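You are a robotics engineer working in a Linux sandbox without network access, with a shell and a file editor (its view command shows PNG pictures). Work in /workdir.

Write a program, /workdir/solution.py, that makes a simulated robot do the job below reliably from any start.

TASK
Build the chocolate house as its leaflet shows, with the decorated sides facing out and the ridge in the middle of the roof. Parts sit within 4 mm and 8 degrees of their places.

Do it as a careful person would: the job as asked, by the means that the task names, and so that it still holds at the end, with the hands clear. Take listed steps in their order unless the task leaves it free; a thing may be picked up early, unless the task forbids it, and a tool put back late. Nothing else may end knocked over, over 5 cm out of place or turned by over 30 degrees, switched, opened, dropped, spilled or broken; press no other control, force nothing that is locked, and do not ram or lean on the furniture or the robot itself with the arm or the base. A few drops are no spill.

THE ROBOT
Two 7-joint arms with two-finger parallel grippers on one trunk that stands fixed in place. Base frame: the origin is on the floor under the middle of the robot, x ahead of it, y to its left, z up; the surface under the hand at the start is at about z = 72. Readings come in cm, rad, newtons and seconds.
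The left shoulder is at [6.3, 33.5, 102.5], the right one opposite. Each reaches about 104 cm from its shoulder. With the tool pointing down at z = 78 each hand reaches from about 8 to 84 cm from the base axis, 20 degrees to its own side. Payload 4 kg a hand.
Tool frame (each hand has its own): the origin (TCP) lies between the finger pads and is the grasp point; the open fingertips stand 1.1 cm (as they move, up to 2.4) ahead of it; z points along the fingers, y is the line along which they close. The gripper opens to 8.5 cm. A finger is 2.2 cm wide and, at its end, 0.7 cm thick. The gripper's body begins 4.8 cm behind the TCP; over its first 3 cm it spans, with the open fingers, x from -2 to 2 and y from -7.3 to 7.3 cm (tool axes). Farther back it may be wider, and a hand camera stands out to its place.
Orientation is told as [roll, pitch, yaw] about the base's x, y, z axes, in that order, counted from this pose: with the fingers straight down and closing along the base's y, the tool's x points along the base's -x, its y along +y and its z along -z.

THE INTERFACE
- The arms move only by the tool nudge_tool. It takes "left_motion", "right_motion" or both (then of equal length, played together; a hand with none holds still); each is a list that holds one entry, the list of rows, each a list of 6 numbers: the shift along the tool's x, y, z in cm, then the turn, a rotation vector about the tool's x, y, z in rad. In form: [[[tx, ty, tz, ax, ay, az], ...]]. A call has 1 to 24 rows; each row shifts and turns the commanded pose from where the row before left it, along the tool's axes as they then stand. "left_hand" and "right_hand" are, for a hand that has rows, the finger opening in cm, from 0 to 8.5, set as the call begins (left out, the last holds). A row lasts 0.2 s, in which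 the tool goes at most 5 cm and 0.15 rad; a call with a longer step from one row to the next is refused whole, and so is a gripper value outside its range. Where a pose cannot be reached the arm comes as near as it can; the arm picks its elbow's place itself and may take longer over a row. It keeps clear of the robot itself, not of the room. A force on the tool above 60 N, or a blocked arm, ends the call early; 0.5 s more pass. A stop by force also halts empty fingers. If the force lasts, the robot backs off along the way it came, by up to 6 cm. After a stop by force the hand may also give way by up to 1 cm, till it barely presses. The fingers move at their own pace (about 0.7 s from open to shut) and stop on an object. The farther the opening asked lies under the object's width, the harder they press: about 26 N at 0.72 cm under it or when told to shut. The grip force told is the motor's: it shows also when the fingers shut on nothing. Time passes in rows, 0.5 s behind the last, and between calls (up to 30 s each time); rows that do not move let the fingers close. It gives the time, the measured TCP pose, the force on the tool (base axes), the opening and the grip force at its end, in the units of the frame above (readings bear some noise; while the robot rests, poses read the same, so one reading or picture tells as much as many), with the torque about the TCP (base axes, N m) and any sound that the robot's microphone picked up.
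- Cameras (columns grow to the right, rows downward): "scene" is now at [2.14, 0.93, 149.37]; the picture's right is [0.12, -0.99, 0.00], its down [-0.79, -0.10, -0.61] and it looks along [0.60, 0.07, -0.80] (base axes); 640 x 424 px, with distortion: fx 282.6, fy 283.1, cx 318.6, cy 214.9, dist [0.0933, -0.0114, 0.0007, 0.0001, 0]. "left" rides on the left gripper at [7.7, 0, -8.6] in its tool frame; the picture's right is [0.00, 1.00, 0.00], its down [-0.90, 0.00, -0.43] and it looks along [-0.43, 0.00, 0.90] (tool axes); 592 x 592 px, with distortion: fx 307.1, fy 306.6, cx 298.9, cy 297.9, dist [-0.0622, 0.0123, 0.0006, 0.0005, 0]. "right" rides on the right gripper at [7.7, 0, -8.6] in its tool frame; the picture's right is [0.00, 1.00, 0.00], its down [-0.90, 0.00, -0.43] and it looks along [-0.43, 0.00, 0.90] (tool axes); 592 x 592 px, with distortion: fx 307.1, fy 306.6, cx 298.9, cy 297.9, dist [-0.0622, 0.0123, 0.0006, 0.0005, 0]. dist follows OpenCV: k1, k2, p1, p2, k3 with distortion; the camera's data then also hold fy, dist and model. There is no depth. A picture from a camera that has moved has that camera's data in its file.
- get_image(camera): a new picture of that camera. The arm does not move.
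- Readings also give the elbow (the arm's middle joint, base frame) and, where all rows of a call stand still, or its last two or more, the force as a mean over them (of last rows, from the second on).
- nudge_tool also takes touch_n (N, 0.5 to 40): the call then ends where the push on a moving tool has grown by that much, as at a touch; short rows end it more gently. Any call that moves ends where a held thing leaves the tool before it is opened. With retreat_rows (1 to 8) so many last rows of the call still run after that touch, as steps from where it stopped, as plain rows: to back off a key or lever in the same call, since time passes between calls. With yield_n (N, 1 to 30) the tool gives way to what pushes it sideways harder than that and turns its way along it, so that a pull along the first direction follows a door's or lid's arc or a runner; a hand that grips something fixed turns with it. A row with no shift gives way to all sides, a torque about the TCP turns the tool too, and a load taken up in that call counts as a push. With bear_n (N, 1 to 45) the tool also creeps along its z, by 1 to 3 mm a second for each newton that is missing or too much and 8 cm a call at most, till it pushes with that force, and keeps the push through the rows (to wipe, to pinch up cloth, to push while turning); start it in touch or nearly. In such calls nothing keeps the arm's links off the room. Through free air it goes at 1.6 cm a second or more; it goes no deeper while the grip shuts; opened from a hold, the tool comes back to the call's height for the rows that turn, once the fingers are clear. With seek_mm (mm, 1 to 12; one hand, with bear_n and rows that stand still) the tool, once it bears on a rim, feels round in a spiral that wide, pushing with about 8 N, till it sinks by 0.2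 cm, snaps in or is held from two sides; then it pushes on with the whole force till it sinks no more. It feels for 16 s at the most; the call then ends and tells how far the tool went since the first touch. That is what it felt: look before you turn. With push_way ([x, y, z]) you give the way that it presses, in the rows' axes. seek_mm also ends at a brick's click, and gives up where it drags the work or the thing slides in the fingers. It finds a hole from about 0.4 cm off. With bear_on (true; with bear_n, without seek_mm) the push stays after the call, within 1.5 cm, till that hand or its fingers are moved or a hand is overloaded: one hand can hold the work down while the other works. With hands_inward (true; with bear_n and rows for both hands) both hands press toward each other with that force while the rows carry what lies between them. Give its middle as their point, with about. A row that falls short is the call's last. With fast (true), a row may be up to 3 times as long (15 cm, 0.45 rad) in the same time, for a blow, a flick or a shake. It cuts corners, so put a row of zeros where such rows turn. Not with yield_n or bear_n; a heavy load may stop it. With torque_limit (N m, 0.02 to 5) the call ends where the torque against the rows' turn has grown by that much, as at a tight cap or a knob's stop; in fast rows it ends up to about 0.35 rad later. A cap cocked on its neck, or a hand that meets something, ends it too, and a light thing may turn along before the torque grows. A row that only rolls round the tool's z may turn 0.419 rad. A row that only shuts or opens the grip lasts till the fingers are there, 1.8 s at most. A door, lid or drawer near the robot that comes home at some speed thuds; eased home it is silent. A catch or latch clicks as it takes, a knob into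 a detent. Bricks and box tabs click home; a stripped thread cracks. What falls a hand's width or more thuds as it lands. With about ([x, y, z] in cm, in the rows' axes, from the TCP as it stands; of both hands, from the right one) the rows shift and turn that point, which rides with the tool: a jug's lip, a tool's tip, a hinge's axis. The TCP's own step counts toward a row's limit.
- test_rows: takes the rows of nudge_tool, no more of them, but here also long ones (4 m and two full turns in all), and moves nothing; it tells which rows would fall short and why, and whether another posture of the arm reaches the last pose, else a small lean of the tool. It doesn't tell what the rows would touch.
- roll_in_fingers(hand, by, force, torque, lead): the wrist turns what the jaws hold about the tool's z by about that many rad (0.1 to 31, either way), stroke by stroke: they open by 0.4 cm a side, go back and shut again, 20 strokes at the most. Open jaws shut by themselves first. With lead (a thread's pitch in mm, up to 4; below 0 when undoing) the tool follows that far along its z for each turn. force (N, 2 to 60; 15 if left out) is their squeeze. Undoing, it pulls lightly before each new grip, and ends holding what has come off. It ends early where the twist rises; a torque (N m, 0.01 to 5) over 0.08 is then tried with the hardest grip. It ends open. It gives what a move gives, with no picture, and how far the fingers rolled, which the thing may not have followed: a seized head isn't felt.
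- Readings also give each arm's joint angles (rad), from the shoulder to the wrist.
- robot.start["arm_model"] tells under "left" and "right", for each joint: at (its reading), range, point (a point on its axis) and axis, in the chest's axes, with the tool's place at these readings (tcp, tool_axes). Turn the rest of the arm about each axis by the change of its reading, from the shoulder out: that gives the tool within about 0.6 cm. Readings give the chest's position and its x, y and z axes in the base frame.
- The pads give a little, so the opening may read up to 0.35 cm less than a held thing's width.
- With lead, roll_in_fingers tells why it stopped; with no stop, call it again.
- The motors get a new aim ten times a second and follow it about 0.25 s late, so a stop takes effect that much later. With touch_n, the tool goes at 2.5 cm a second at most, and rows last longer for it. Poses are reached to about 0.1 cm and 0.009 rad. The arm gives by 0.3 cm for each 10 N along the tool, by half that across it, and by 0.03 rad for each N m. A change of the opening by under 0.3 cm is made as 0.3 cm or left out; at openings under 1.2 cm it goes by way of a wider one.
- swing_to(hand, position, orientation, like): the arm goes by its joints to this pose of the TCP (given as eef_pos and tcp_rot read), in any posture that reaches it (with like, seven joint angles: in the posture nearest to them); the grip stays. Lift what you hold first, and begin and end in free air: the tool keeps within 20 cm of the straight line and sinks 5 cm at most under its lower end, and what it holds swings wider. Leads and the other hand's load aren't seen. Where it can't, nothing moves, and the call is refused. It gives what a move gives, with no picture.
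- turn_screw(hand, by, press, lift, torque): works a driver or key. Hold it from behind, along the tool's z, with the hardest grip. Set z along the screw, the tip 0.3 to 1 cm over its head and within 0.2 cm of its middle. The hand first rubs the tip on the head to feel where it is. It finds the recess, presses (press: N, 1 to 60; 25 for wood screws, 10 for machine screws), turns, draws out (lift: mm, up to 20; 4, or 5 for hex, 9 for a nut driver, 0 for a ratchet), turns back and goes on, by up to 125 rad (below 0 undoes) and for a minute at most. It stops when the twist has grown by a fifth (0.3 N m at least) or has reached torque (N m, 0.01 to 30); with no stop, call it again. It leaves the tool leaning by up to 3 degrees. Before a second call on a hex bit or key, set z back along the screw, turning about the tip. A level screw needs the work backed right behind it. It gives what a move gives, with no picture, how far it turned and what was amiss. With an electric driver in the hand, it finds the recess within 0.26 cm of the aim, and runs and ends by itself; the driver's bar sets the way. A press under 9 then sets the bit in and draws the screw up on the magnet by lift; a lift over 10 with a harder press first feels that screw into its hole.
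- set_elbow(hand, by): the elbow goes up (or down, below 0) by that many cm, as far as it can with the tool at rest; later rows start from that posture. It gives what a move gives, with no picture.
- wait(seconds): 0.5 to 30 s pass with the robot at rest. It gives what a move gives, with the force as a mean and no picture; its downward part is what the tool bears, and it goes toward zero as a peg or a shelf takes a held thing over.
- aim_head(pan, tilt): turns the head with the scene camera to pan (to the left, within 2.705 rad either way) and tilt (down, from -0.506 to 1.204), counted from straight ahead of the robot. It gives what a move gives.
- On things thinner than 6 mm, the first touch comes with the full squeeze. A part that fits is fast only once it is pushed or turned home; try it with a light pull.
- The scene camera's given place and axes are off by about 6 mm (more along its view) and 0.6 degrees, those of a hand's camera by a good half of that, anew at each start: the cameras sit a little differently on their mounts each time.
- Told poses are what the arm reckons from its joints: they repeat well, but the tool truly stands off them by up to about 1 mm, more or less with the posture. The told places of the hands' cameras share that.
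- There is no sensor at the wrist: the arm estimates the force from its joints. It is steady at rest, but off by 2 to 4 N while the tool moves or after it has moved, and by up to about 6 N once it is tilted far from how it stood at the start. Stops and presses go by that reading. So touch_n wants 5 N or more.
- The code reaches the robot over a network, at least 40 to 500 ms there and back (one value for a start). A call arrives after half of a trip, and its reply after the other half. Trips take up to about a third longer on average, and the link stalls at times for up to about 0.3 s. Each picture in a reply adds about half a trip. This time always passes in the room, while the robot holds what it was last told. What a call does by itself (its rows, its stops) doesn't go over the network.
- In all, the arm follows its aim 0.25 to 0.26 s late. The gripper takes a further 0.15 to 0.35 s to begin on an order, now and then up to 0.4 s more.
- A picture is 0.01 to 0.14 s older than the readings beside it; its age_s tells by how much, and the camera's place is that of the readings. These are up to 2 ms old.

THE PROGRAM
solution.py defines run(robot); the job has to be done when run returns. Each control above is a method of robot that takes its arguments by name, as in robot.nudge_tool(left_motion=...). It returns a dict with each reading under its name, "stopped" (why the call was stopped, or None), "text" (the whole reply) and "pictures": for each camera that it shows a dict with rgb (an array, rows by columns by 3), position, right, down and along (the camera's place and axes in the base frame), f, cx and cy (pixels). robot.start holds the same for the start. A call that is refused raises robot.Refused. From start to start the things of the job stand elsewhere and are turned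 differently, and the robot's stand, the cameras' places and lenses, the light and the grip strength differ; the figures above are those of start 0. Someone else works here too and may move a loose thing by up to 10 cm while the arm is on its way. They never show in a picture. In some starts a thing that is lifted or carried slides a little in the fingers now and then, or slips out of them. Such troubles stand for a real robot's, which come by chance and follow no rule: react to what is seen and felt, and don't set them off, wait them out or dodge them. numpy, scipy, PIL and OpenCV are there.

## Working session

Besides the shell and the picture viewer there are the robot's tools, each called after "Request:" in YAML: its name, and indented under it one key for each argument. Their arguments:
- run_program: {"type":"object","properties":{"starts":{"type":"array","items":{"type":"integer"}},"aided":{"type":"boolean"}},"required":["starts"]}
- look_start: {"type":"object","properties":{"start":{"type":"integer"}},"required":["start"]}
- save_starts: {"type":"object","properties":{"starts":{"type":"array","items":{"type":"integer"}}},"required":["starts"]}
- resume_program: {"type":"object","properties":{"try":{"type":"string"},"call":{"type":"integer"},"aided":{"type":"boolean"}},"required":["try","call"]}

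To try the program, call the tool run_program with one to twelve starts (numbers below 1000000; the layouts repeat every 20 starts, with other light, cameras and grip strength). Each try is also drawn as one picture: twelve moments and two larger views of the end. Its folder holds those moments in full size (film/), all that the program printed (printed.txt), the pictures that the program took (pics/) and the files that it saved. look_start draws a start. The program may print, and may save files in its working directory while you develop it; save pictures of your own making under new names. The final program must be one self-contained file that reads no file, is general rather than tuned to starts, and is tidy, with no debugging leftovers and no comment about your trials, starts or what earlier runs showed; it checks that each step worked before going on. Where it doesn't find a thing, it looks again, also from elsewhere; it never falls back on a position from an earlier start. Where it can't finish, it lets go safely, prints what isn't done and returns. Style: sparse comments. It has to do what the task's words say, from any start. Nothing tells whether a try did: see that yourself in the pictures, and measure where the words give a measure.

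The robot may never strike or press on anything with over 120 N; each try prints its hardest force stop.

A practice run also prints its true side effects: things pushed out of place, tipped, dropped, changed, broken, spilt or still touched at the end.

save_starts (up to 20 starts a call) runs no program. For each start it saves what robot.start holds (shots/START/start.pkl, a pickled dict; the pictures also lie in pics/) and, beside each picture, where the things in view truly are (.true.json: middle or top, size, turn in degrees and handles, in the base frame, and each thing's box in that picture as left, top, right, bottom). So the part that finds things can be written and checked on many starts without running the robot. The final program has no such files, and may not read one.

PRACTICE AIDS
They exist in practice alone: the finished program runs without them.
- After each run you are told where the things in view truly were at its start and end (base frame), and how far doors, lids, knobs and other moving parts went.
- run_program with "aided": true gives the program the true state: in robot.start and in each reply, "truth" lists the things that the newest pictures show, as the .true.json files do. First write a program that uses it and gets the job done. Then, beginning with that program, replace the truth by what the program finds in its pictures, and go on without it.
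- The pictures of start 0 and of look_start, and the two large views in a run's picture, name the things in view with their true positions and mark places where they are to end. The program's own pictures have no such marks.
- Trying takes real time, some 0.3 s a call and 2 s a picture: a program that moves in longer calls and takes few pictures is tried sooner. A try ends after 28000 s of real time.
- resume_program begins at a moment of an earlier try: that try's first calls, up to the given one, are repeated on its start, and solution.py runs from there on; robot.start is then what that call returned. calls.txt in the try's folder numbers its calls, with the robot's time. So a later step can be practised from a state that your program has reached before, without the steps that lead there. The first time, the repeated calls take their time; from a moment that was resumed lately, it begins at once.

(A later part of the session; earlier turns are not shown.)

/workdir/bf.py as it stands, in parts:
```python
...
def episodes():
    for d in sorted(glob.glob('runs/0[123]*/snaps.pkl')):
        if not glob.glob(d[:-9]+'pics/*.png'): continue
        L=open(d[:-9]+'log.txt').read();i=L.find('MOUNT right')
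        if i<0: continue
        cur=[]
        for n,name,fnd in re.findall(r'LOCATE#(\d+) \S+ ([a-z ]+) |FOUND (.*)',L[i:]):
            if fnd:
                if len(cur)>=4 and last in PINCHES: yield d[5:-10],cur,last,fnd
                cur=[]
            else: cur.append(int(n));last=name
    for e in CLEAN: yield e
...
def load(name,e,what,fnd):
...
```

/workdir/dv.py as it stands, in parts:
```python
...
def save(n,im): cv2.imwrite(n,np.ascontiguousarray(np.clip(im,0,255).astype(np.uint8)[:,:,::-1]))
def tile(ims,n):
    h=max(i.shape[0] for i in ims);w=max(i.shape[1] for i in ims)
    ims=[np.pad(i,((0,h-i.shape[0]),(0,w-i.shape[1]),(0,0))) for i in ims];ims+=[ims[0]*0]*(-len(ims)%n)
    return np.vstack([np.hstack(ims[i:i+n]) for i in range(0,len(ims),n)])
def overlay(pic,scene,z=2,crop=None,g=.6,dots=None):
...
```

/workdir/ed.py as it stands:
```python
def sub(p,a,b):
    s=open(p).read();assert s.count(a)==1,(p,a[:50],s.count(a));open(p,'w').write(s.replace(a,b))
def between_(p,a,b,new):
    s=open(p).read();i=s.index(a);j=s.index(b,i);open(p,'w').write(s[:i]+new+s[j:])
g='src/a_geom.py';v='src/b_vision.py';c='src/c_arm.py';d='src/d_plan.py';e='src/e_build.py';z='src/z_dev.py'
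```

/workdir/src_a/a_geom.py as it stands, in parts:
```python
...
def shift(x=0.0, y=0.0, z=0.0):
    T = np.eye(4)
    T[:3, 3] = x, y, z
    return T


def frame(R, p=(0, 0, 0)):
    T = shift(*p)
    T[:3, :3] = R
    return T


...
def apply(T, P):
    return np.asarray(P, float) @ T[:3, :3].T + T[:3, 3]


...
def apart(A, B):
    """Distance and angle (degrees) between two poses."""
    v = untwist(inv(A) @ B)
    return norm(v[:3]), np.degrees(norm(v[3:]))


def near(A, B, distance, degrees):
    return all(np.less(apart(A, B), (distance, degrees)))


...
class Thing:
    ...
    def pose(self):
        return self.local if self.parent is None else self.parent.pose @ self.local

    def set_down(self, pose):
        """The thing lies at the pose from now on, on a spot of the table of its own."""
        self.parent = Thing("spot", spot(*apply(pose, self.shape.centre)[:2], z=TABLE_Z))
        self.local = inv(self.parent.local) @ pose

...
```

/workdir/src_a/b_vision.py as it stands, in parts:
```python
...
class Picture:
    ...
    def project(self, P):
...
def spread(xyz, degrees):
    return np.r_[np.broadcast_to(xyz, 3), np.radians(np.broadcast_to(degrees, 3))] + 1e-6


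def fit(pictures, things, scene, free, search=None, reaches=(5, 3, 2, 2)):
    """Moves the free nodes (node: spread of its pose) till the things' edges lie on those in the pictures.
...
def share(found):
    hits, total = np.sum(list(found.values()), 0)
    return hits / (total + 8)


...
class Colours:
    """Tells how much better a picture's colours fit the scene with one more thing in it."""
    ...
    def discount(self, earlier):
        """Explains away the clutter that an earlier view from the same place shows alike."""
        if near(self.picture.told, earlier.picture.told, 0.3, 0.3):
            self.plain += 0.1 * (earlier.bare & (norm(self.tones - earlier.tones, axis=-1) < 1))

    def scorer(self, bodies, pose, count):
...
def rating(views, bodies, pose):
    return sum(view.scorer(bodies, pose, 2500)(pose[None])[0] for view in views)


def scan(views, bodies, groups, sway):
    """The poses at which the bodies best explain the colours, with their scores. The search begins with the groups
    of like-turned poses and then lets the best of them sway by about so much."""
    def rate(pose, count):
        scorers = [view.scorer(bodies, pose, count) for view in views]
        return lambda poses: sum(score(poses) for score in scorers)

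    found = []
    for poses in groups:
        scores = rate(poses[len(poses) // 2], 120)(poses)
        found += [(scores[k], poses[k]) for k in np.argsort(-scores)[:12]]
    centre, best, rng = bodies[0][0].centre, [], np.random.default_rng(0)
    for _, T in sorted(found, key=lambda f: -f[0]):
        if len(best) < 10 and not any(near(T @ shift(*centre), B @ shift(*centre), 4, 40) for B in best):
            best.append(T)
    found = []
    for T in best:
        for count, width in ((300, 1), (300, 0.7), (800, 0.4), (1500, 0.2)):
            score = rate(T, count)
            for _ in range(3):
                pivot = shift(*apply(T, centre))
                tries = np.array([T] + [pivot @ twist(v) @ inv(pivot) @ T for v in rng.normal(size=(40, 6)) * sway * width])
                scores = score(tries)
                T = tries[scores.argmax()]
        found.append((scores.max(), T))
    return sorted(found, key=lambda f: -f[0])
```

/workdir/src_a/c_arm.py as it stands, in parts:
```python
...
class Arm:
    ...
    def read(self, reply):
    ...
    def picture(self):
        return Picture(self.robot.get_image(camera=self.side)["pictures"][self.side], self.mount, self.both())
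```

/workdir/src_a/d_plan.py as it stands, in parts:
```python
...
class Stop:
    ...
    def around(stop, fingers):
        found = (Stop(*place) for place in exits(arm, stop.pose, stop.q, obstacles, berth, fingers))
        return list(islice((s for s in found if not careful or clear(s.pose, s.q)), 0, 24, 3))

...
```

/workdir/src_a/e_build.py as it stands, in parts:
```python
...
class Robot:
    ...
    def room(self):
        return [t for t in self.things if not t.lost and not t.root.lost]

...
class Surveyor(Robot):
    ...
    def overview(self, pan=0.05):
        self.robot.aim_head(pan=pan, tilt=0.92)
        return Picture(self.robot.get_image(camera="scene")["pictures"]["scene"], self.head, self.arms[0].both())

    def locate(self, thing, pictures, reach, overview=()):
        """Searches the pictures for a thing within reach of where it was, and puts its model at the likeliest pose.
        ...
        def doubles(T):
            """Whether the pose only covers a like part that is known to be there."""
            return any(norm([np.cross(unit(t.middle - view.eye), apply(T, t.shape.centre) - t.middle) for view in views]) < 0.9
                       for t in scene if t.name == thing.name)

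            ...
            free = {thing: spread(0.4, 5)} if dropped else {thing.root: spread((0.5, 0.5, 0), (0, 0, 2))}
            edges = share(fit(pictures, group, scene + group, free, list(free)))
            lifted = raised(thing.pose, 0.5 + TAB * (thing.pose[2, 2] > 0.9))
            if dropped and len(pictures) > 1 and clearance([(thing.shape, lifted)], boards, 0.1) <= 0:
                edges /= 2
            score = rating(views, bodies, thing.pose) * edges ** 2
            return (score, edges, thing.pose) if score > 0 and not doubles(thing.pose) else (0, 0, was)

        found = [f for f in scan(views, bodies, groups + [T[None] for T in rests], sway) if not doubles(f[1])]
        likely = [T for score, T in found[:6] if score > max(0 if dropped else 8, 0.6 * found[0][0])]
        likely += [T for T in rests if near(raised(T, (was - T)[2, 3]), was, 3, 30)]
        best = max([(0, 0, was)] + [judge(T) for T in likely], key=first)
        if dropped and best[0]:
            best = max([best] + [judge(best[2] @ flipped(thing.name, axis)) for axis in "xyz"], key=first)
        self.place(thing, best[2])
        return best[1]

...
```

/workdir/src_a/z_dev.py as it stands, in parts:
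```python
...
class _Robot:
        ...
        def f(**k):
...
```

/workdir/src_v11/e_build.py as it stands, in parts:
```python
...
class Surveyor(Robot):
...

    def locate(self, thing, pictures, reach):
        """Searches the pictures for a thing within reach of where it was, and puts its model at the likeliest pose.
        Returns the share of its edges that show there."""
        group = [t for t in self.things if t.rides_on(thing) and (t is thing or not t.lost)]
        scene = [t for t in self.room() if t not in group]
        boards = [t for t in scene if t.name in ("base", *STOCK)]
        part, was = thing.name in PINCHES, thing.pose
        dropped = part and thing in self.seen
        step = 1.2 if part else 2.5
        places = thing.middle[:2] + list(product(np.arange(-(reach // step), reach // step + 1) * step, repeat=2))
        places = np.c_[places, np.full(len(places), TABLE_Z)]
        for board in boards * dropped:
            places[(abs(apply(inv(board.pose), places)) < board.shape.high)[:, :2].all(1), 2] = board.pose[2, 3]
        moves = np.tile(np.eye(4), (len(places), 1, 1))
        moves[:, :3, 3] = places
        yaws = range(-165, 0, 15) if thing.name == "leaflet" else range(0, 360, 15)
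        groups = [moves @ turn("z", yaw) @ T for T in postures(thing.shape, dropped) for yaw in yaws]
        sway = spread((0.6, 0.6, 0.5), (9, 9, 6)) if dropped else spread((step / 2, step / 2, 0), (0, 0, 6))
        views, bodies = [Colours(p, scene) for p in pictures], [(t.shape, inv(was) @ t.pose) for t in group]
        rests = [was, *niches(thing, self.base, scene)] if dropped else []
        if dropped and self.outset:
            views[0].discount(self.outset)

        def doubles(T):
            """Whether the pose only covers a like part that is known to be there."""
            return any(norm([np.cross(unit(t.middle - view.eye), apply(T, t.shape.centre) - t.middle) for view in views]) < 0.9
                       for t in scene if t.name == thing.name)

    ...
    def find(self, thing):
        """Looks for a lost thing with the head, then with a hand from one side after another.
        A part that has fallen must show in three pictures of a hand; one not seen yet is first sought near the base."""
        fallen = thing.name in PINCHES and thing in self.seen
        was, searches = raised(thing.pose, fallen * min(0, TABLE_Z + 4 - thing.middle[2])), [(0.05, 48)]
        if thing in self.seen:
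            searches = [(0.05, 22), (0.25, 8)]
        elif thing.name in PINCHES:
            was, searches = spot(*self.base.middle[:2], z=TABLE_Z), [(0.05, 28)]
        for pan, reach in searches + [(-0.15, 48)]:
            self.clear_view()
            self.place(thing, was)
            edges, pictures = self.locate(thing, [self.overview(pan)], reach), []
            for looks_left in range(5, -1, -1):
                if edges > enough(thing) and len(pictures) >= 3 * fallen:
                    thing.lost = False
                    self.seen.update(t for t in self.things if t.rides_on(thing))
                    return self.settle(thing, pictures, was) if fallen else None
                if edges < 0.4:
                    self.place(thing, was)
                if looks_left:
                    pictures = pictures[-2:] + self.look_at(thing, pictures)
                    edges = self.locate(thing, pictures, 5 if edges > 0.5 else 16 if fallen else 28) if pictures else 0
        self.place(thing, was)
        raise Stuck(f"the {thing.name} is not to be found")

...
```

```bash
cd /workdir && export OMP_NUM_THREADS=1; (V=0,0,1 python3 bf.py src_a 0/1 049_start1968 > o1.txt 2>&1 & V=0.3,0,1 python3 bf.py src_a 0/1 049_start1968 > o2.txt 2>&1; wait); cat o1.txt; echo; cat o2.txt; grep -h "FOUND" runs/015_start47/log.txt runs/018_start71/log.txt runs/015_start49/log.txt| cut -c1-220; grep -h "LOCATE#156\b" -A0 runs/030_start55/log.txt | cut -c1-200
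```

```text
049_start1968 364 fence ok 22:0.79/1.5 5:0.55/0.8 5:0.79/0.1 5:0.78/0.1 25s
049_start1968 380 fence ok 22:0.76/1.4 5:0.57/0.8 5:0.55/0.8 5:0.74/0.1 25s
049_start1968 398 fence ok 22:0.59/16.1 5:0.39/15.4 16:0.64/1.6 5:0.75/0.2 35s
049_start1968 421 fence ok 22:0.72/2.1 5:0.51/0.8 5:0.82/0.1 5:0.83/0.0 25s
049_start1968 364 fence ok 22:0.81/1.5 5:0.54/1.0 5:0.28/1.6 16:0.75/0.1 39s
049_start1968 364 fence ok 22:0.82/1.5 5:0.57/0.7 5:0.83/0.2 5:0.80/0.1 24s

049_start1968 364 fence ok 22:0.79/1.5 5:0.64/0.8 5:0.72/0.4 5:0.71/0.4 24s
049_start1968 380 fence WRONG(13.5 -0.16 1.00) 22:0.67/17.0 5:0.54/14.4 5:0.53/14.3 5:0.60/13.5 24s
049_start1968 398 fence OUT 22:0.59/16.1 5:0.39/15.4 16:0.39/16.5 16:0.53/13.6 49s
049_start1968 421 fence ok 22:0.72/2.0 5:0.56/1.2 5:0.82/0.1 5:0.83/0.0 24s
049_start1968 364 fence OUT 22:0.81/1.5 5:0.52/1.0 5:0.59/0.8 5:0.51/1.8 25s
049_start1968 364 fence ok 22:0.82/1.5 5:0.70/0.5 5:0.81/0.2 5:0.76/0.2 25s
[7 17s] FOUND base [50.54 -4.97 72.83] [ 1.   -0.06 -0.  ] [ 0. -0.  1.] TRUE off [-0.16  0.73  0.03] yaw -93.0/-93 tilt 0/0
[9 21s] FOUND roof holder [46.82 18.82 72.8 ] [ 0.99  0.1  -0.  ] [0. 0. 1.] 
[11 25s] FOUND wall holder [ 49.98 -33.32  72.8 ] [ 0.95 -0.32  0.  ] [-0.  0.  1.] TRUE off [-0.22  0.88  0.  ] yaw -109.0/-108 tilt 0/0
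[13 28s] FOUND leaflet [78.92 17.38 85.25] [-0.99  0.11  0.  ] [ 0. -0.  1.] 
[15 31s] FOUND ridge [ 33.21 -13.26  74.2 ] [0.27 0.96 0.  ] [-0. -0.  1.] TRUE off [-0.19  0.74  0.  ] yaw -16.0/-16 tilt 0/0
[136 275s] FOUND gable [ 42.06 -22.63  73.62] [0.07 0.19 0.98] [-0.95  0.31  0.01] TRUE off [ 0.06 -0.03  0.12] yaw 72.0/-108 tilt 90/90
[8 24s] FOUND base [45.88  7.1  72.83] [ 0.98 -0.21 -0.  ] [-0. -0.  1.] 
[10 29s] FOUND roof holder [41.73 32.67 72.8 ] [ 1.    0.08 -0.  ] [0. 0. 1.] 
[12 34s] FOUND wall holder [ 40.36 -19.39  72.8 ] [1.   0.05 0.  ] [-0.  0.  1.] 
[14 38s] FOUND leaflet [71.75 30.76 85.25] [0.99 0.16 0.  ] [-0.  0.  1.] 
[16 42s] FOUND ridge [26.04 13.22 74.2 ] [-0.14  0.99  0.  ] [ 0. -0.  1.] 
[175 463s] FOUND door [39.67 10.84 76.25] [ 0.97 -0.24 -0.02] [ 0.01 -0.02  1.  ] 
[306 827s] FOUND ridge [30.09  6.26 74.21] [ 0.12 -0.99 -0.  ] [-0. -0.  1.] 
[7 18s] FOUND base [45.96  8.14 72.83] [-1.    0.06  0.  ] [ 0. -0.  1.] TRUE off [-0.14  1.24  0.03] yaw 86.0/87 tilt 0/0
[9 22s] FOUND roof holder [41.18 33.83 72.8 ] [ 1.   0.1 -0. ] [ 0. -0.  1.] TRUE off [-0.42  1.33  0.  ] yaw -85.0/-84 tilt 0/0
[11 27s] FOUND wall holder [ 42.89 -18.12  72.8 ] [0.88 0.48 0.  ] [-0. -0.  1.] TRUE off [-0.11  1.08  0.  ] yaw -62.0/-61 tilt 0/0
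[13 31s] FOUND leaflet [72.77 31.36 85.25] [-1.   -0.09 -0.  ] [-0. -0.  1.] 
[15 34s] FOUND ridge [27.55  7.35 74.2 ] [0.52 0.85 0.  ] [-0. -0.  1.] TRUE off [-0.25  0.95  0.  ] yaw -31.0/-31 tilt 0/0
[136 317s] FOUND gable [41.92 -8.86 76.05] [ 0.97 -0.25  0.  ] [-0.16 -0.62 -0.77] TRUE off [ 0.02 -0.06  0.05] yaw 75.0/75 tilt 141/140
[76 147s] LOCATE#156 5.4s base 0.65 [62.51 -4.32 72.83] [-0.08  1.   -0.  ] TRUE off [ 0.01 -0.02  0.03] yaw 5.0/5 tilt 0/0
```

```bash
cd /workdir && cat > e1.py <<'E'
from ed import *
sub(e,'''    def locate(self, thing, pictures, reach):
        """Searches the pictures for a thing within reach of where it was, and puts its model at the likeliest pose.
        Returns the share of its edges that show there."""''','''    def locate(self, thing, pictures, reach, overviews=()):
        """Searches the pictures for a thing within reach of where it was, and puts its model at the likeliest pose.
        Returns the share of its edges that show there. Of the overviews, only the colours count."""''')
sub(e,'''        views, bodies = [Colours(p, scene) for p in pictures], [(t.shape, inv(was) @ t.pose) for t in group]
''','''        views = [Colours(p, scene) for p in (*overviews, *pictures)]
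        bodies = [(t.shape, inv(was) @ t.pose) for t in group]
''')
sub(e,'''            edges, pictures = self.locate(thing, [self.overview(pan)], reach), []''','''            overviews, pictures = [self.overview(pan)], []
            edges = self.locate(thing, overviews, reach)''')
sub(e,'''                    edges = self.locate(thing, pictures, 5 if edges > 0.5 else 16 if fallen else 28) if pictures else 0''','''                    around = 5 if edges > 0.5 else 16 if fallen else 28
                    edges = self.locate(thing, pictures, around, overviews * fallen) if pictures else 0''')
sub(v,'''        """Explains away the clutter that an earlier view from the same place shows alike."""
        if near(self.picture.told, earlier.picture.told, 0.3, 0.3):
            self.plain += 0.1 * (earlier.bare & (norm(self.tones - earlier.tones, axis=-1) < 1))
''','''        """Explains away the clutter that an earlier view from about the same place shows alike."""
        if norm(self.eye - earlier.eye) < 5:
            rays = self.picture.rays(np.dstack(np.indices(self.bare.shape)[::-1])).reshape(self.tones.shape)
            pixels = earlier.picture.project(self.eye + rays * self.depth.clip(0, 300)[..., None]).astype(np.float32)
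            before = cv2.remap(np.dstack([earlier.tones, earlier.bare]), pixels, None, cv2.INTER_LINEAR)
            self.plain += 0.1 * before[..., 3] * (norm(self.tones - before[..., :3], axis=-1) < 1)
''')
E
python3 e1.py; sed -i "s/if len(cur)>=4 and last in PINCHES: yield d\[5:-10\],cur,last,fnd/if len(cur)>=4 and last in PINCHES: yield d[5:-10],cur,last,fnd/; s/else: cur.append(int(n));last=name/elif name in PINCHES: cur.append(int(n));last=name/" bf.py; export OMP_NUM_THREADS=1; (python3 bf.py src 0/2 > bf_12_0.txt 2>&1 & python3 bf.py src 1/2 > bf_12_1.txt 2>&1; wait); cat bf_12_?.txt | grep -c " ok "; cat bf_12_?.txt | grep -v " ok "; grep -h 1968 bf_12_?.txt
```

```text
Still running in the background as job /tmp/bash_jobs.1000/c0ec06a93742 (pid 19263).
```

```bash
cd /workdir && cat /tmp/bash_jobs.1000/c0ec06a93742/stdout /tmp/bash_jobs.1000/c0ec06a93742/stderr; for v in 11 12; do cat bf_${v}_?.txt | grep " ok " | grep -c " 16:"; done
```

```text
85
015_start54 574 slab WRONG(0.0 1.00 -1.00) 22:0.81/0.2 5:0.80/0.3 5:0.83/0.2 5:0.71/0.0 31s
017_start61 585 slab WRONG(0.1 1.00 -1.01) 22:0.69/0.1 5:0.56/0.2 5:0.79/0.4 5:0.80/0.4 30s
029_start688 193 slab WRONG(0.1 0.99 -1.00) 22:0.97/0.2 5:0.88/0.0 5:0.95/0.1 5:0.92/0.2 29s
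015_start47 274 gable WRONG(0.1 -1.00 1.00) 22:0.96/2.9 5:0.86/0.1 5:0.75/0.1 5:0.74/0.1 29s
015_start49 283 gable OUT 22:0.66/15.8 5:0.40/15.9 16:0.19/16.5 16:0.30/15.5 52s
015_start53 386 slab WRONG(0.2 1.00 -1.00) 22:0.72/10.9 5:0.72/4.5 5:0.40/0.9 16:0.86/0.2 44s
017_start61 437 slab WRONG(0.2 1.00 -1.00) 22:0.78/2.8 5:0.70/1.9 5:0.65/0.2 5:0.66/0.1 31s
018_start71 331 door WRONG(0.0 -1.00 1.00) 22:0.78/0.8 5:0.74/0.5 5:0.84/0.1 5:0.78/0.1 31s
029_start688 132 slab WRONG(0.1 1.00 -1.00) 22:0.97/0.5 5:0.92/0.1 5:0.95/0.1 5:0.95/0.1 29s
029_start688 265 slab WRONG(0.2 1.00 -1.00) 22:0.97/1.0 5:0.88/0.4 5:0.91/0.1 5:0.88/0.1 28s
049_start1968 380 fence ok 22:0.76/1.4 5:0.57/0.8 5:0.55/0.8 5:0.74/0.1 28s
049_start1968 421 fence ok 22:0.71/0.8 5:0.55/0.6 5:0.81/0.1 5:0.83/0.0 28s
049_start1968 364 fence ok 22:0.82/1.5 5:0.57/0.7 5:0.83/0.2 5:0.80/0.1 28s
049_start1968 364 fence ok 22:0.79/1.5 5:0.55/0.8 5:0.79/0.1 5:0.78/0.1 28s
049_start1968 398 fence ok 22:0.77/1.5 5:0.65/1.0 5:0.82/0.1 5:0.75/0.1 29s
049_start1968 364 fence ok 22:0.81/1.5 5:0.54/1.0 5:0.28/1.6 16:0.75/0.1 42s
9
8
```

```bash
cd /workdir && cat > g74.py <<'E'
import sys;A=sys.argv;sys.argv=['',A[1],'0/1'];__name__='x'
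exec(open('bf.py').read())
e=[e for e in episodes() if e[0]=='015_start49'][0]
b,t,P,tr,ax=load(*e);t.lost=True
print(t.middle,tr,[(x.name,x.middle) for x in b.room() if x.name in('gable','wall')])
R=np.array([np.cross(ax[0],ax[1]),ax[0],ax[1]]).T;R=Rot.from_matrix(R).as_matrix();true=frame(R,tr[0])@shift(*-t.shape.centre)
was=t.pose
s0=scan
def scan(*a):
    o=s0(*a);print('    ',[(round(float(s),1),*(int(round(x*k)) for x,k in zip(apart(T@shift(*t.shape.centre),true@shift(*t.shape.centre)),(10,1)))) for s,T in o]);return o
for Q,O,reach in ((P[:1],[],22),(P[1:],P[:1],16),(P[1:],P[:1],22)):
    t.set_down(was);print(b.locate(t,Q,reach,O),t.middle)
t.set_down(true);print(share(fit(P[1:],[t],b.room()+[t],{t:spread(.4,5)},[t])),[rating([Colours(p,b.room())],[(t.shape,np.eye(4))],t.pose) for p in P])
save('v/a.png',tile([cv2.resize(overlay(p,b.room()+[t],2,around(p,t.middle,r)),(400,400)) for p,r in zip(P,(70,160,160,160))],4))
E
OMP_NUM_THREADS=1 python3 g74.py src
```

```text
[39.96  5.76 76.  ] [array([41.9, -8.8, 76. ]), array([41.9, -8.8, 76. ]), array([41.9, -8.8, 76. ])] [('wall', array([43.83,  2.79, 75.66])), ('wall', array([44.34, 11.2 , 75.64])), ('gable', array([48.79,  6.71, 78.01]))]
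     [(47.5, 147, 138), (46.8, 154, 159), (44.9, 157, 163), (44.4, 168, 174), (44.2, 147, 110), (43.4, 157, 161), (42.8, 162, 85), (42.4, 146, 78), (41.2, 160, 106), (36.9, 162, 76)]
0.6593406593406593 [45.67  6.39 73.51]
     [(97.2, 166, 149), (94.8, 150, 130), (94.3, 162, 166), (93.6, 149, 101), (93.6, 162, 120), (89.8, 155, 118), (86.6, 164, 172), (71.3, 1, 178), (57.6, 165, 172), (44.7, 14, 179)]
0.3014705882352941 [45.49  6.04 73.26]
     [(97.2, 166, 149), (94.8, 150, 130), (94.3, 162, 166), (93.6, 149, 101), (93.6, 162, 120), (89.8, 155, 118), (86.6, 164, 172), (71.3, 1, 178), (57.6, 165, 172), (44.7, 14, 179)]
0.3014705882352941 [45.49  6.04 73.26]
0.780564263322884 [np.float64(27.831755601441305), np.float64(-7.820573705099957), np.float64(0.2519306279305531), np.float64(64.5733129894133)]
```

View /workdir/v/a.png

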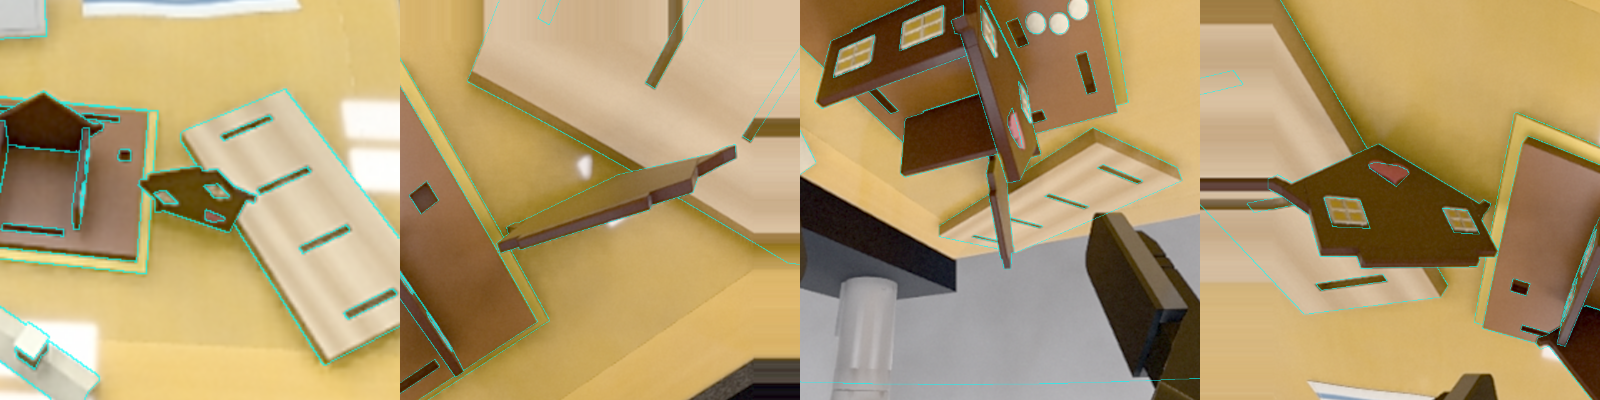

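```bash
cd /workdir && rm -rf src_a && cp -r src src_a && cat > e1.py <<'E'
from ed import *
sub(v,'''def scan(views, bodies, groups, sway):
    """The poses at which the bodies best explain the colours, with their scores. The search begins with the groups
    of like-turned poses and then lets the best of them sway by about so much."""''','''def leaders(found, shape, count, others, degrees=0):
    """The best of the (score, pose) pairs that differ by so many degrees, and the next best that lie elsewhere."""
    best, centre = [], shift(*shape.centre)
    for score, T in sorted(found, key=lambda f: -f[0]):
        alike = degrees if len(best) < count else 360
        if len(best) < count + others and not any(near(T @ centre, B @ centre, 4, alike) for _, B in best):
            best.append((score, T))
    return best


def scan(views, bodies, groups, sway, others):
    """The poses at which the bodies best explain the colours, and so many at other places, with their scores. The search
    begins with the groups of like-turned poses and then lets the best of them sway by about so much."""''')
between_(v,'''    centre, best, rng = bodies[0][0].centre''','''        for count, width in ((300, 1)''','''    shape, swayed, rng = bodies[0][0], [], np.random.default_rng(0)
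    for _, T in leaders(found, shape, 10, others, 40):
''')
sub(v,"pivot = shift(*apply(T, centre))","pivot = shift(*apply(T, shape.centre))")
sub(v,'''        found.append((scores.max(), T))
    return sorted(found, key=lambda f: -f[0])
''','''        swayed.append((scores.max(), T))
    return swayed

''')
between_(e,'''        found = [f for f in scan(''','''        likely += [T for T in rests''','''        found = [f for f in scan(views, bodies, groups + [T[None] for T in rests], sway, 4 * dropped) if not doubles(f[1])]
        found = leaders(found, thing.shape, 6, 3 * dropped)
        likely = [T for score, T in found if score > (max(0, 0.4 * found[0][0]) if dropped else max(8, 0.6 * found[0][0]))]
''')
E
python3 e1.py; sed -n '/^def near/,/^def first/p' src/a_geom.py; grep -n "group = " src/e_build.py; tail -5 src/b_vision.py | cat -A | cut -c1-60; head -4 src/c_arm.py | cat -A | cut -c1-60; OMP_NUM_THREADS=1 python3 g74.py src
```

```text
def near(A, B, distance, degrees):
    return all(np.less(apart(A, B), (distance, degrees)))


def first(items):
133:        group = [t for t in self.things if t.rides_on(thing) and (t is thing or not t.lost)]
                scores = score(tries)$
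                T = tries[scores.argmax()]$
        swayed.append((scores.max(), T))$
    return swayed$
$
$
# ----------------------------------------------------------
$
def limb(a, b, radius):$
[39.96  5.76 76.  ] [array([41.9, -8.8, 76. ]), array([41.9, -8.8, 76. ]), array([41.9, -8.8, 76. ])] [('wall', array([43.83,  2.79, 75.66])), ('wall', array([44.34, 11.2 , 75.64])), ('gable', array([48.79,  6.71, 78.01]))]
     [(44.2, 147, 110), (42.8, 162, 85), (47.5, 147, 138), (44.9, 157, 163), (46.8, 154, 159), (42.4, 146, 78), (41.2, 160, 106), (43.4, 157, 161), (44.4, 168, 174), (36.9, 162, 76), (39.9, 156, 155), (24.4, 22, 137), (26.0, 142, 157), (33.6, 182, 128)]
0.6593406593406593 [45.67  6.39 73.51]
     [(94.3, 162, 166), (94.8, 150, 130), (93.6, 162, 120), (93.6, 149, 101), (97.2, 166, 149), (89.8, 155, 118), (86.6, 164, 172), (71.3, 1, 178), (57.6, 165, 172), (44.7, 14, 179), (-19.6, 240, 123), (27.0, 121, 157), (-23.0, 234, 149), (-28.3, 214, 114)]
0.779874213836478 [41.92 -8.86 76.03]
     [(94.3, 162, 166), (94.8, 150, 130), (93.6, 162, 120), (93.6, 149, 101), (97.2, 166, 149), (89.8, 155, 118), (86.6, 164, 172), (71.3, 1, 178), (57.6, 165, 172), (44.7, 14, 179), (-17.4, 393, 150), (-13.6, 447, 154), (-8.6, 450, 79), (-19.7, 265, 133)]
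0.779874213836478 [41.92 -8.86 76.03]
0.780564263322884 [np.float64(27.831755601441305), np.float64(-7.820573705099957), np.float64(0.2519306279305531), np.float64(64.5733129894133)]
```

```bash
cd /workdir && export OMP_NUM_THREADS=1; (python3 bf.py src 0/2 > bf_13_0.txt 2>&1 & python3 bf.py src 1/2 > bf_13_1.txt 2>&1; wait); cat bf_13_?.txt | grep -c " ok "; cat bf_13_?.txt | grep -v " ok "; grep -h 1968 bf_13_?.txt
```

```text
Still running in the background as job /tmp/bash_jobs.1000/c49009b08203 (pid 19830).
```

```bash
cd /workdir && cat /tmp/bash_jobs.1000/c49009b08203/stdout /tmp/bash_jobs.1000/c49009b08203/stderr; for v in 11 12 13; do cat bf_${v}_?.txt | grep " ok " | grep -c " 16:"; done; cat bf_13_?.txt | grep " ok " | grep " 16:"; cat fk.sh; head -30 b9.py
```

```text
87
015_start54 574 slab WRONG(0.0 1.00 -1.00) 22:0.81/0.2 5:0.80/0.3 5:0.83/0.2 5:0.71/0.0 35s
017_start61 585 slab WRONG(0.1 1.00 -1.01) 22:0.69/0.1 5:0.56/0.2 5:0.79/0.4 5:0.80/0.4 32s
029_start688 193 slab WRONG(0.1 0.99 -1.00) 22:0.97/0.2 5:0.88/0.0 5:0.95/0.1 5:0.92/0.2 32s
015_start47 274 gable WRONG(0.1 -1.00 1.00) 22:0.96/2.9 5:0.86/0.1 5:0.75/0.1 5:0.74/0.1 34s
015_start53 386 slab WRONG(0.2 1.00 -1.00) 22:0.89/1.1 5:0.92/0.5 5:0.40/0.9 16:0.86/0.2 49s
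018_start71 331 door WRONG(0.0 -1.00 1.00) 22:0.78/0.8 5:0.74/0.5 5:0.84/0.1 5:0.78/0.1 30s
029_start688 132 slab WRONG(0.1 1.00 -1.00) 22:0.97/0.5 5:0.92/0.1 5:0.95/0.1 5:0.95/0.1 30s
029_start688 265 slab WRONG(0.2 1.00 -1.00) 22:0.97/1.0 5:0.88/0.4 5:0.91/0.1 5:0.88/0.1 31s
049_start1968 380 fence ok 22:0.76/1.4 5:0.57/0.8 5:0.55/0.8 5:0.74/0.1 30s
049_start1968 421 fence ok 22:0.71/0.8 5:0.55/0.6 5:0.81/0.1 5:0.83/0.0 32s
049_start1968 364 fence ok 22:0.82/1.5 5:0.57/0.7 5:0.83/0.2 5:0.80/0.1 32s
049_start1968 364 fence ok 22:0.79/1.5 5:0.55/0.8 5:0.79/0.1 5:0.78/0.1 30s
049_start1968 398 fence ok 22:0.77/1.5 5:0.65/1.0 5:0.82/0.1 5:0.75/0.1 31s
049_start1968 364 fence ok 22:0.81/1.5 5:0.54/1.0 5:0.28/1.6 16:0.75/0.1 45s
9
8
9
015_start46 479 door ok 22:0.87/0.1 5:0.86/0.2 5:0.43/0.1 16:0.42/0.0 16:0.85/0.0 72s
017_start56 761 tree ok 22:0.61/25.3 5:0.44/22.8 16:0.25/1.1 16:0.84/0.2 57s
017_start60 183 gable ok 22:0.90/1.3 5:0.09/5.9 16:0.00/13.1 16:0.79/0.1 55s
017_start60 1777 fence ok 22:0.65/18.3 5:0.00/18.3 16:0.82/0.2 5:0.79/0.1 39s
030_start65 449 slab ok 22:0.95/0.6 5:0.88/0.5 5:0.43/0.6 16:0.82/0.1 48s
015_start49 283 gable ok 22:0.66/15.8 5:0.40/15.9 16:0.19/16.5 16:0.78/0.1 56s
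017_start60 235 gable ok 22:0.91/1.0 5:0.58/3.4 5:0.16/4.9 16:0.79/0.1 40s
017_start62 407 door ok 22:0.00/4.6 16:0.75/0.3 5:0.82/0.0 5:0.89/0.0 39s
049_start1968 364 fence ok 22:0.81/1.5 5:0.54/1.0 5:0.28/1.6 16:0.75/0.1 45s
#!/bin/bash
export OMP_NUM_THREADS=1 OPENBLAS_NUM_THREADS=1
cd /workdir
echo "$@" | tr ' ' '\n' | xargs -P2 -I{} sh -c 'o=$(python3 fake.py {} 2>&1 | grep -v -E "swing|no truth" | tail -3); echo "{} $(grep -o "FACE.*" /tmp/fake/{}/log.txt | cut -c7- | tr "\n" " ") F$(grep -c "watch.*False" /tmp/fake/{}/log.txt) $o"'
# first finds under synthetic exposure
import sys
exec(open('dv.py').read().replace("/workdir/src",sys.argv[1]))
class NeedHand(Exception):pass
class Fake:
    def __init__(s,d,green):
        s.n=int(d.split('start')[1]);s.start=pickle.load(open(f'shots/{s.n%20}/start.pkl','rb'))
        fs=[f for f in sorted(glob.glob(d+'/pics/*scene.png'),key=lambda p:int(os.path.basename(p).split('_')[0])) if not os.path.basename(f).startswith('000')]
        s.j=json.load(open(fs[0][:-4]+'.json'));g=green/EX[s.n][1,1] if green else 1
        s.j['rgb']=np.clip(cv2.imread(fs[0])[:,:,::-1]*float(g),0,255).round();s.b=Builder(s);s.b.clear_view=lambda:0
        def la(*a):raise NeedHand
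        s.b.look_at=la
        for a in s.b.arms:
            a.hand.local=a.parked;a.joints=a.solve(a.parked)[0][0]
            for link,M in zip(a.links,a.forward(a.joints[None])[1][0,[2,4]]): link.local=M
    def aim_head(s,**k):pass
    def get_image(s,camera):return dict(pictures={camera:s.j})
EX=pickle.load(open('expo.pkl','rb'))
_s=scan;L=[]
def scan(*a):
    f=_s(*a);L.append(f);return f
if __name__=='__main__':
  for d in sorted(sum((glob.glob('runs/'+p+'*') for p in sys.argv[2].split(',')),[])):
    for green in map(int,sys.argv[3].split(',')):
        f=Fake(d,green);b=f.b;W={t.name:t for t in world(alltruth(f.n%20))};row=''
        for t in b.things:
            if not t.lost:continue
            try:b.find(t);tag=''
            except NeedHand:tag='HAND'
            if t.name not in W:row+=f' | {t.name[:4]} ?{tag}';t.lost=bool(tag);continue
```

```bash
cd /workdir && cat > g75.py <<'E'
import sys;A=sys.argv;sys.argv=['',A[1],'0/1'];__name__='x'
exec(open('bf.py').read())
e=[e for e in episodes() if e[0]=='018_start71'][0]
b,t,P,tr,ax=load(*e);t.lost=True
b.locate(t,P[:1],22);print(b.locate(t,P[1:],5,P[:1]),t.pose[:3,1])
save('v/a.png',tile([overlay(p,s,4,around(p,t.middle,40)) for s in (None,b.room()+[t]) for p in P[1:]],3))
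E
OMP_NUM_THREADS=1 python3 g75.py src; grep -n "NDROP\b" src/z_dev.py x_drop.py | head; sed -n '125,175p' src/z_dev.py | cut -c1-260
```

```text
0.7673267326732673 [ 0.97 -0.24 -0.02]
src/z_dev.py:39:NDROP = 0
src/z_dev.py:40:_w = np.array([.7, .7, 1, 1, 1.5, 1.3, 1.3, 1, 1.2, 1.2, 1, 1]); DROP_AT = set(_rng.choice(12, NDROP, False, _w / _w.sum()))
src/z_dev.py:41:MODES = ["hover", "hover", "early"]; MISPLACE = [0.9] * int(NDROP and _rng.random() < .4)
    s.park(arm.other); s.approach(arm, tool(0) @ g.away, p.pick_q, g.opening, 8); s.measure([arm.picture()], part.root, .6)
    arm.move(tool(0) @ g.away, step=2.0); s.creep(arm, [tool(0)]); arm.set_fingers(0.0); arm.move(tool(a), step=.3); arm.set_fingers(3.0); arm.move(raised(arm.pose, 5), step=.6)
    print("TILT", part.name, a, end="; "); LOG("TILT", part.name, a)
    if _rng.random() < .2: _D["blind"] = 1; print("BLIND", end="; ")
_wrap(Builder, "take", _tilt)
_l0 = Builder.leaning
Builder.leaning = lambda s, *a: 0.0 if _D.pop("blind", 0) else _l0(s, *a)
def _lean_post(c, r, dt, s, part, *a):
    LOG("LEANING %.2f" % r, part.name, _truth(part))
    if r: print("[%d] leans %s %.2f" % (_D["ncall"], part.name, r), end="; ")
_wrap(Builder, "leaning", None, _lean_post)
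_wrap(Builder, "post_watcher", None, lambda c, r, dt, s, p: LOG("POSTED", p.watched))
_wrap(Builder, "calibrate", None, lambda c, r, dt, s, arm: LOG("MOUNT", arm.side, _v(arm.mount.local)))
_wrap(Builder, "travel", lambda s, arm, goal, q, *a: _D.update(trav=arm) or LOG("  travel#%d" % SNAP("travel", b=s, arm=arm, goal=goal, q=q, a=a), arm.side, goal[:3, 3], "q", q), lambda *a, **k: _D.update(trav=None))
_wrap(Builder, "watch", None, lambda c, r, dt, s, arm, *a: LOG("  watch %.1fs" % dt, r, (arm.pose @ arm.camera)[:3, 3]))
_wrap(Builder, "locate", lambda s, t, p, reach: SNAP("locate", b=s, thing=t, pictures=p, reach=reach), lambda c, r, dt, s, t, p, reach: LOG("LOCATE#%d %.1fs" % (c, dt), t.name, "%.2f" % r, t.middle, t.pose[:3, 1], _truth(t)))
_wrap(Builder, "find", None, lambda c, r, dt, s, t: LOG("FOUND", t.name, t.middle, t.pose[:3, 1], t.pose[:3, 2], _truth(t)))
def _hold_post(c, r, dt, s, arm, p):
    LOG(" HOLD#%d" % c[0], "SLID" * r, _v(inv(c[1]) @ arm.held.parent.local), _truth(arm.held))
    if r: print("[%d] slid" % _D["ncall"], arm.held.name, _v(inv(c[1]) @ arm.held.parent.local))
_wrap(Builder, "check_hold", lambda s, arm, p: (SNAP("hold", b=s, arm=arm, pictures=p), arm.held.parent.local), _hold_post)
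_wrap(None, "refit", lambda p, part, node, *a: node.local, lambda c, r, dt, p, part, node, *a: LOG(" REFIT %.2f" % r, part.name, "seated" * (node is part), _v(inv(c) @ node.local), _truth(part)))
_wrap(Builder, "check_seated", lambda s, parts, p: LOG("SEATED#%d" % SNAP("seated", b=s, parts=parts, pictures=p)))
_wrap(Builder, "choose", lambda s, p: SNAP("choose", b=s, places=p), lambda c, r, dt, s, p: LOG("CHOOSE#%d %.1fs" % (c, dt)))
_wrap(Builder, "advance"); _wrap(Builder, "review", lambda s, *a: LOG("REVIEW"), lambda c, r, dt, s, *a: [print("REVIEW lost", t.name, end="; ") for t in s.things if t.lost]); _wrap(Builder, "build")
_wrap(Builder, "shove", lambda s, p: print("[%d] PUSH" % _D["ncall"], p.thing.name, p.step[:2], [t.name for t in p.boards], end="; ") or LOG("PUSH", p.thing.name, p.step))
MOVE = 0
def _move(s, p):
    if _D.setdefault("moveat", _rng.integers(0, 11)) != len(s.built) or _D.get("moved") or not MOVE: return
    _D["moved"] = 1; t = p.part.root if _rng.random() < .6 and p.part.root.shape else s.base
    for k in range(200):
        a, r = _rng.uniform(0, 6.3), _rng.uniform(4, 10); T = shift(r * np.cos(a), r * np.sin(a)) @ t.local @ turn("z", _rng.uniform(-20, 20))
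        if all(gap(t.shape, T, o.shape, o.pose, 2) >= 2 for o in s.room() if o.root is not t) and 42 < T[0, 3] < 66: break
    print("[%d] MOVE" % _D["ncall"], t.name, apart(t.local, T)[0].round(1), end="; "); t.local = T
_wrap(Builder, "take", _move)
_run = run
def run(robot):
    t0 = _tm.time(); c0 = _tm.process_time()
    try: _run(_Robot(robot))
    except Exception:
        LOG(_tb.format_exc()); print(_tb.format_exc()[-600:])
    print("DEV built %d calls %d pics %d sim %.0fs real %.0fs cpu %.0fs" % (len(_D["b"].built), _D["ncall"], _D["npic"], _D["t"], _tm.time() - t0, _tm.process_time() - c0))
```

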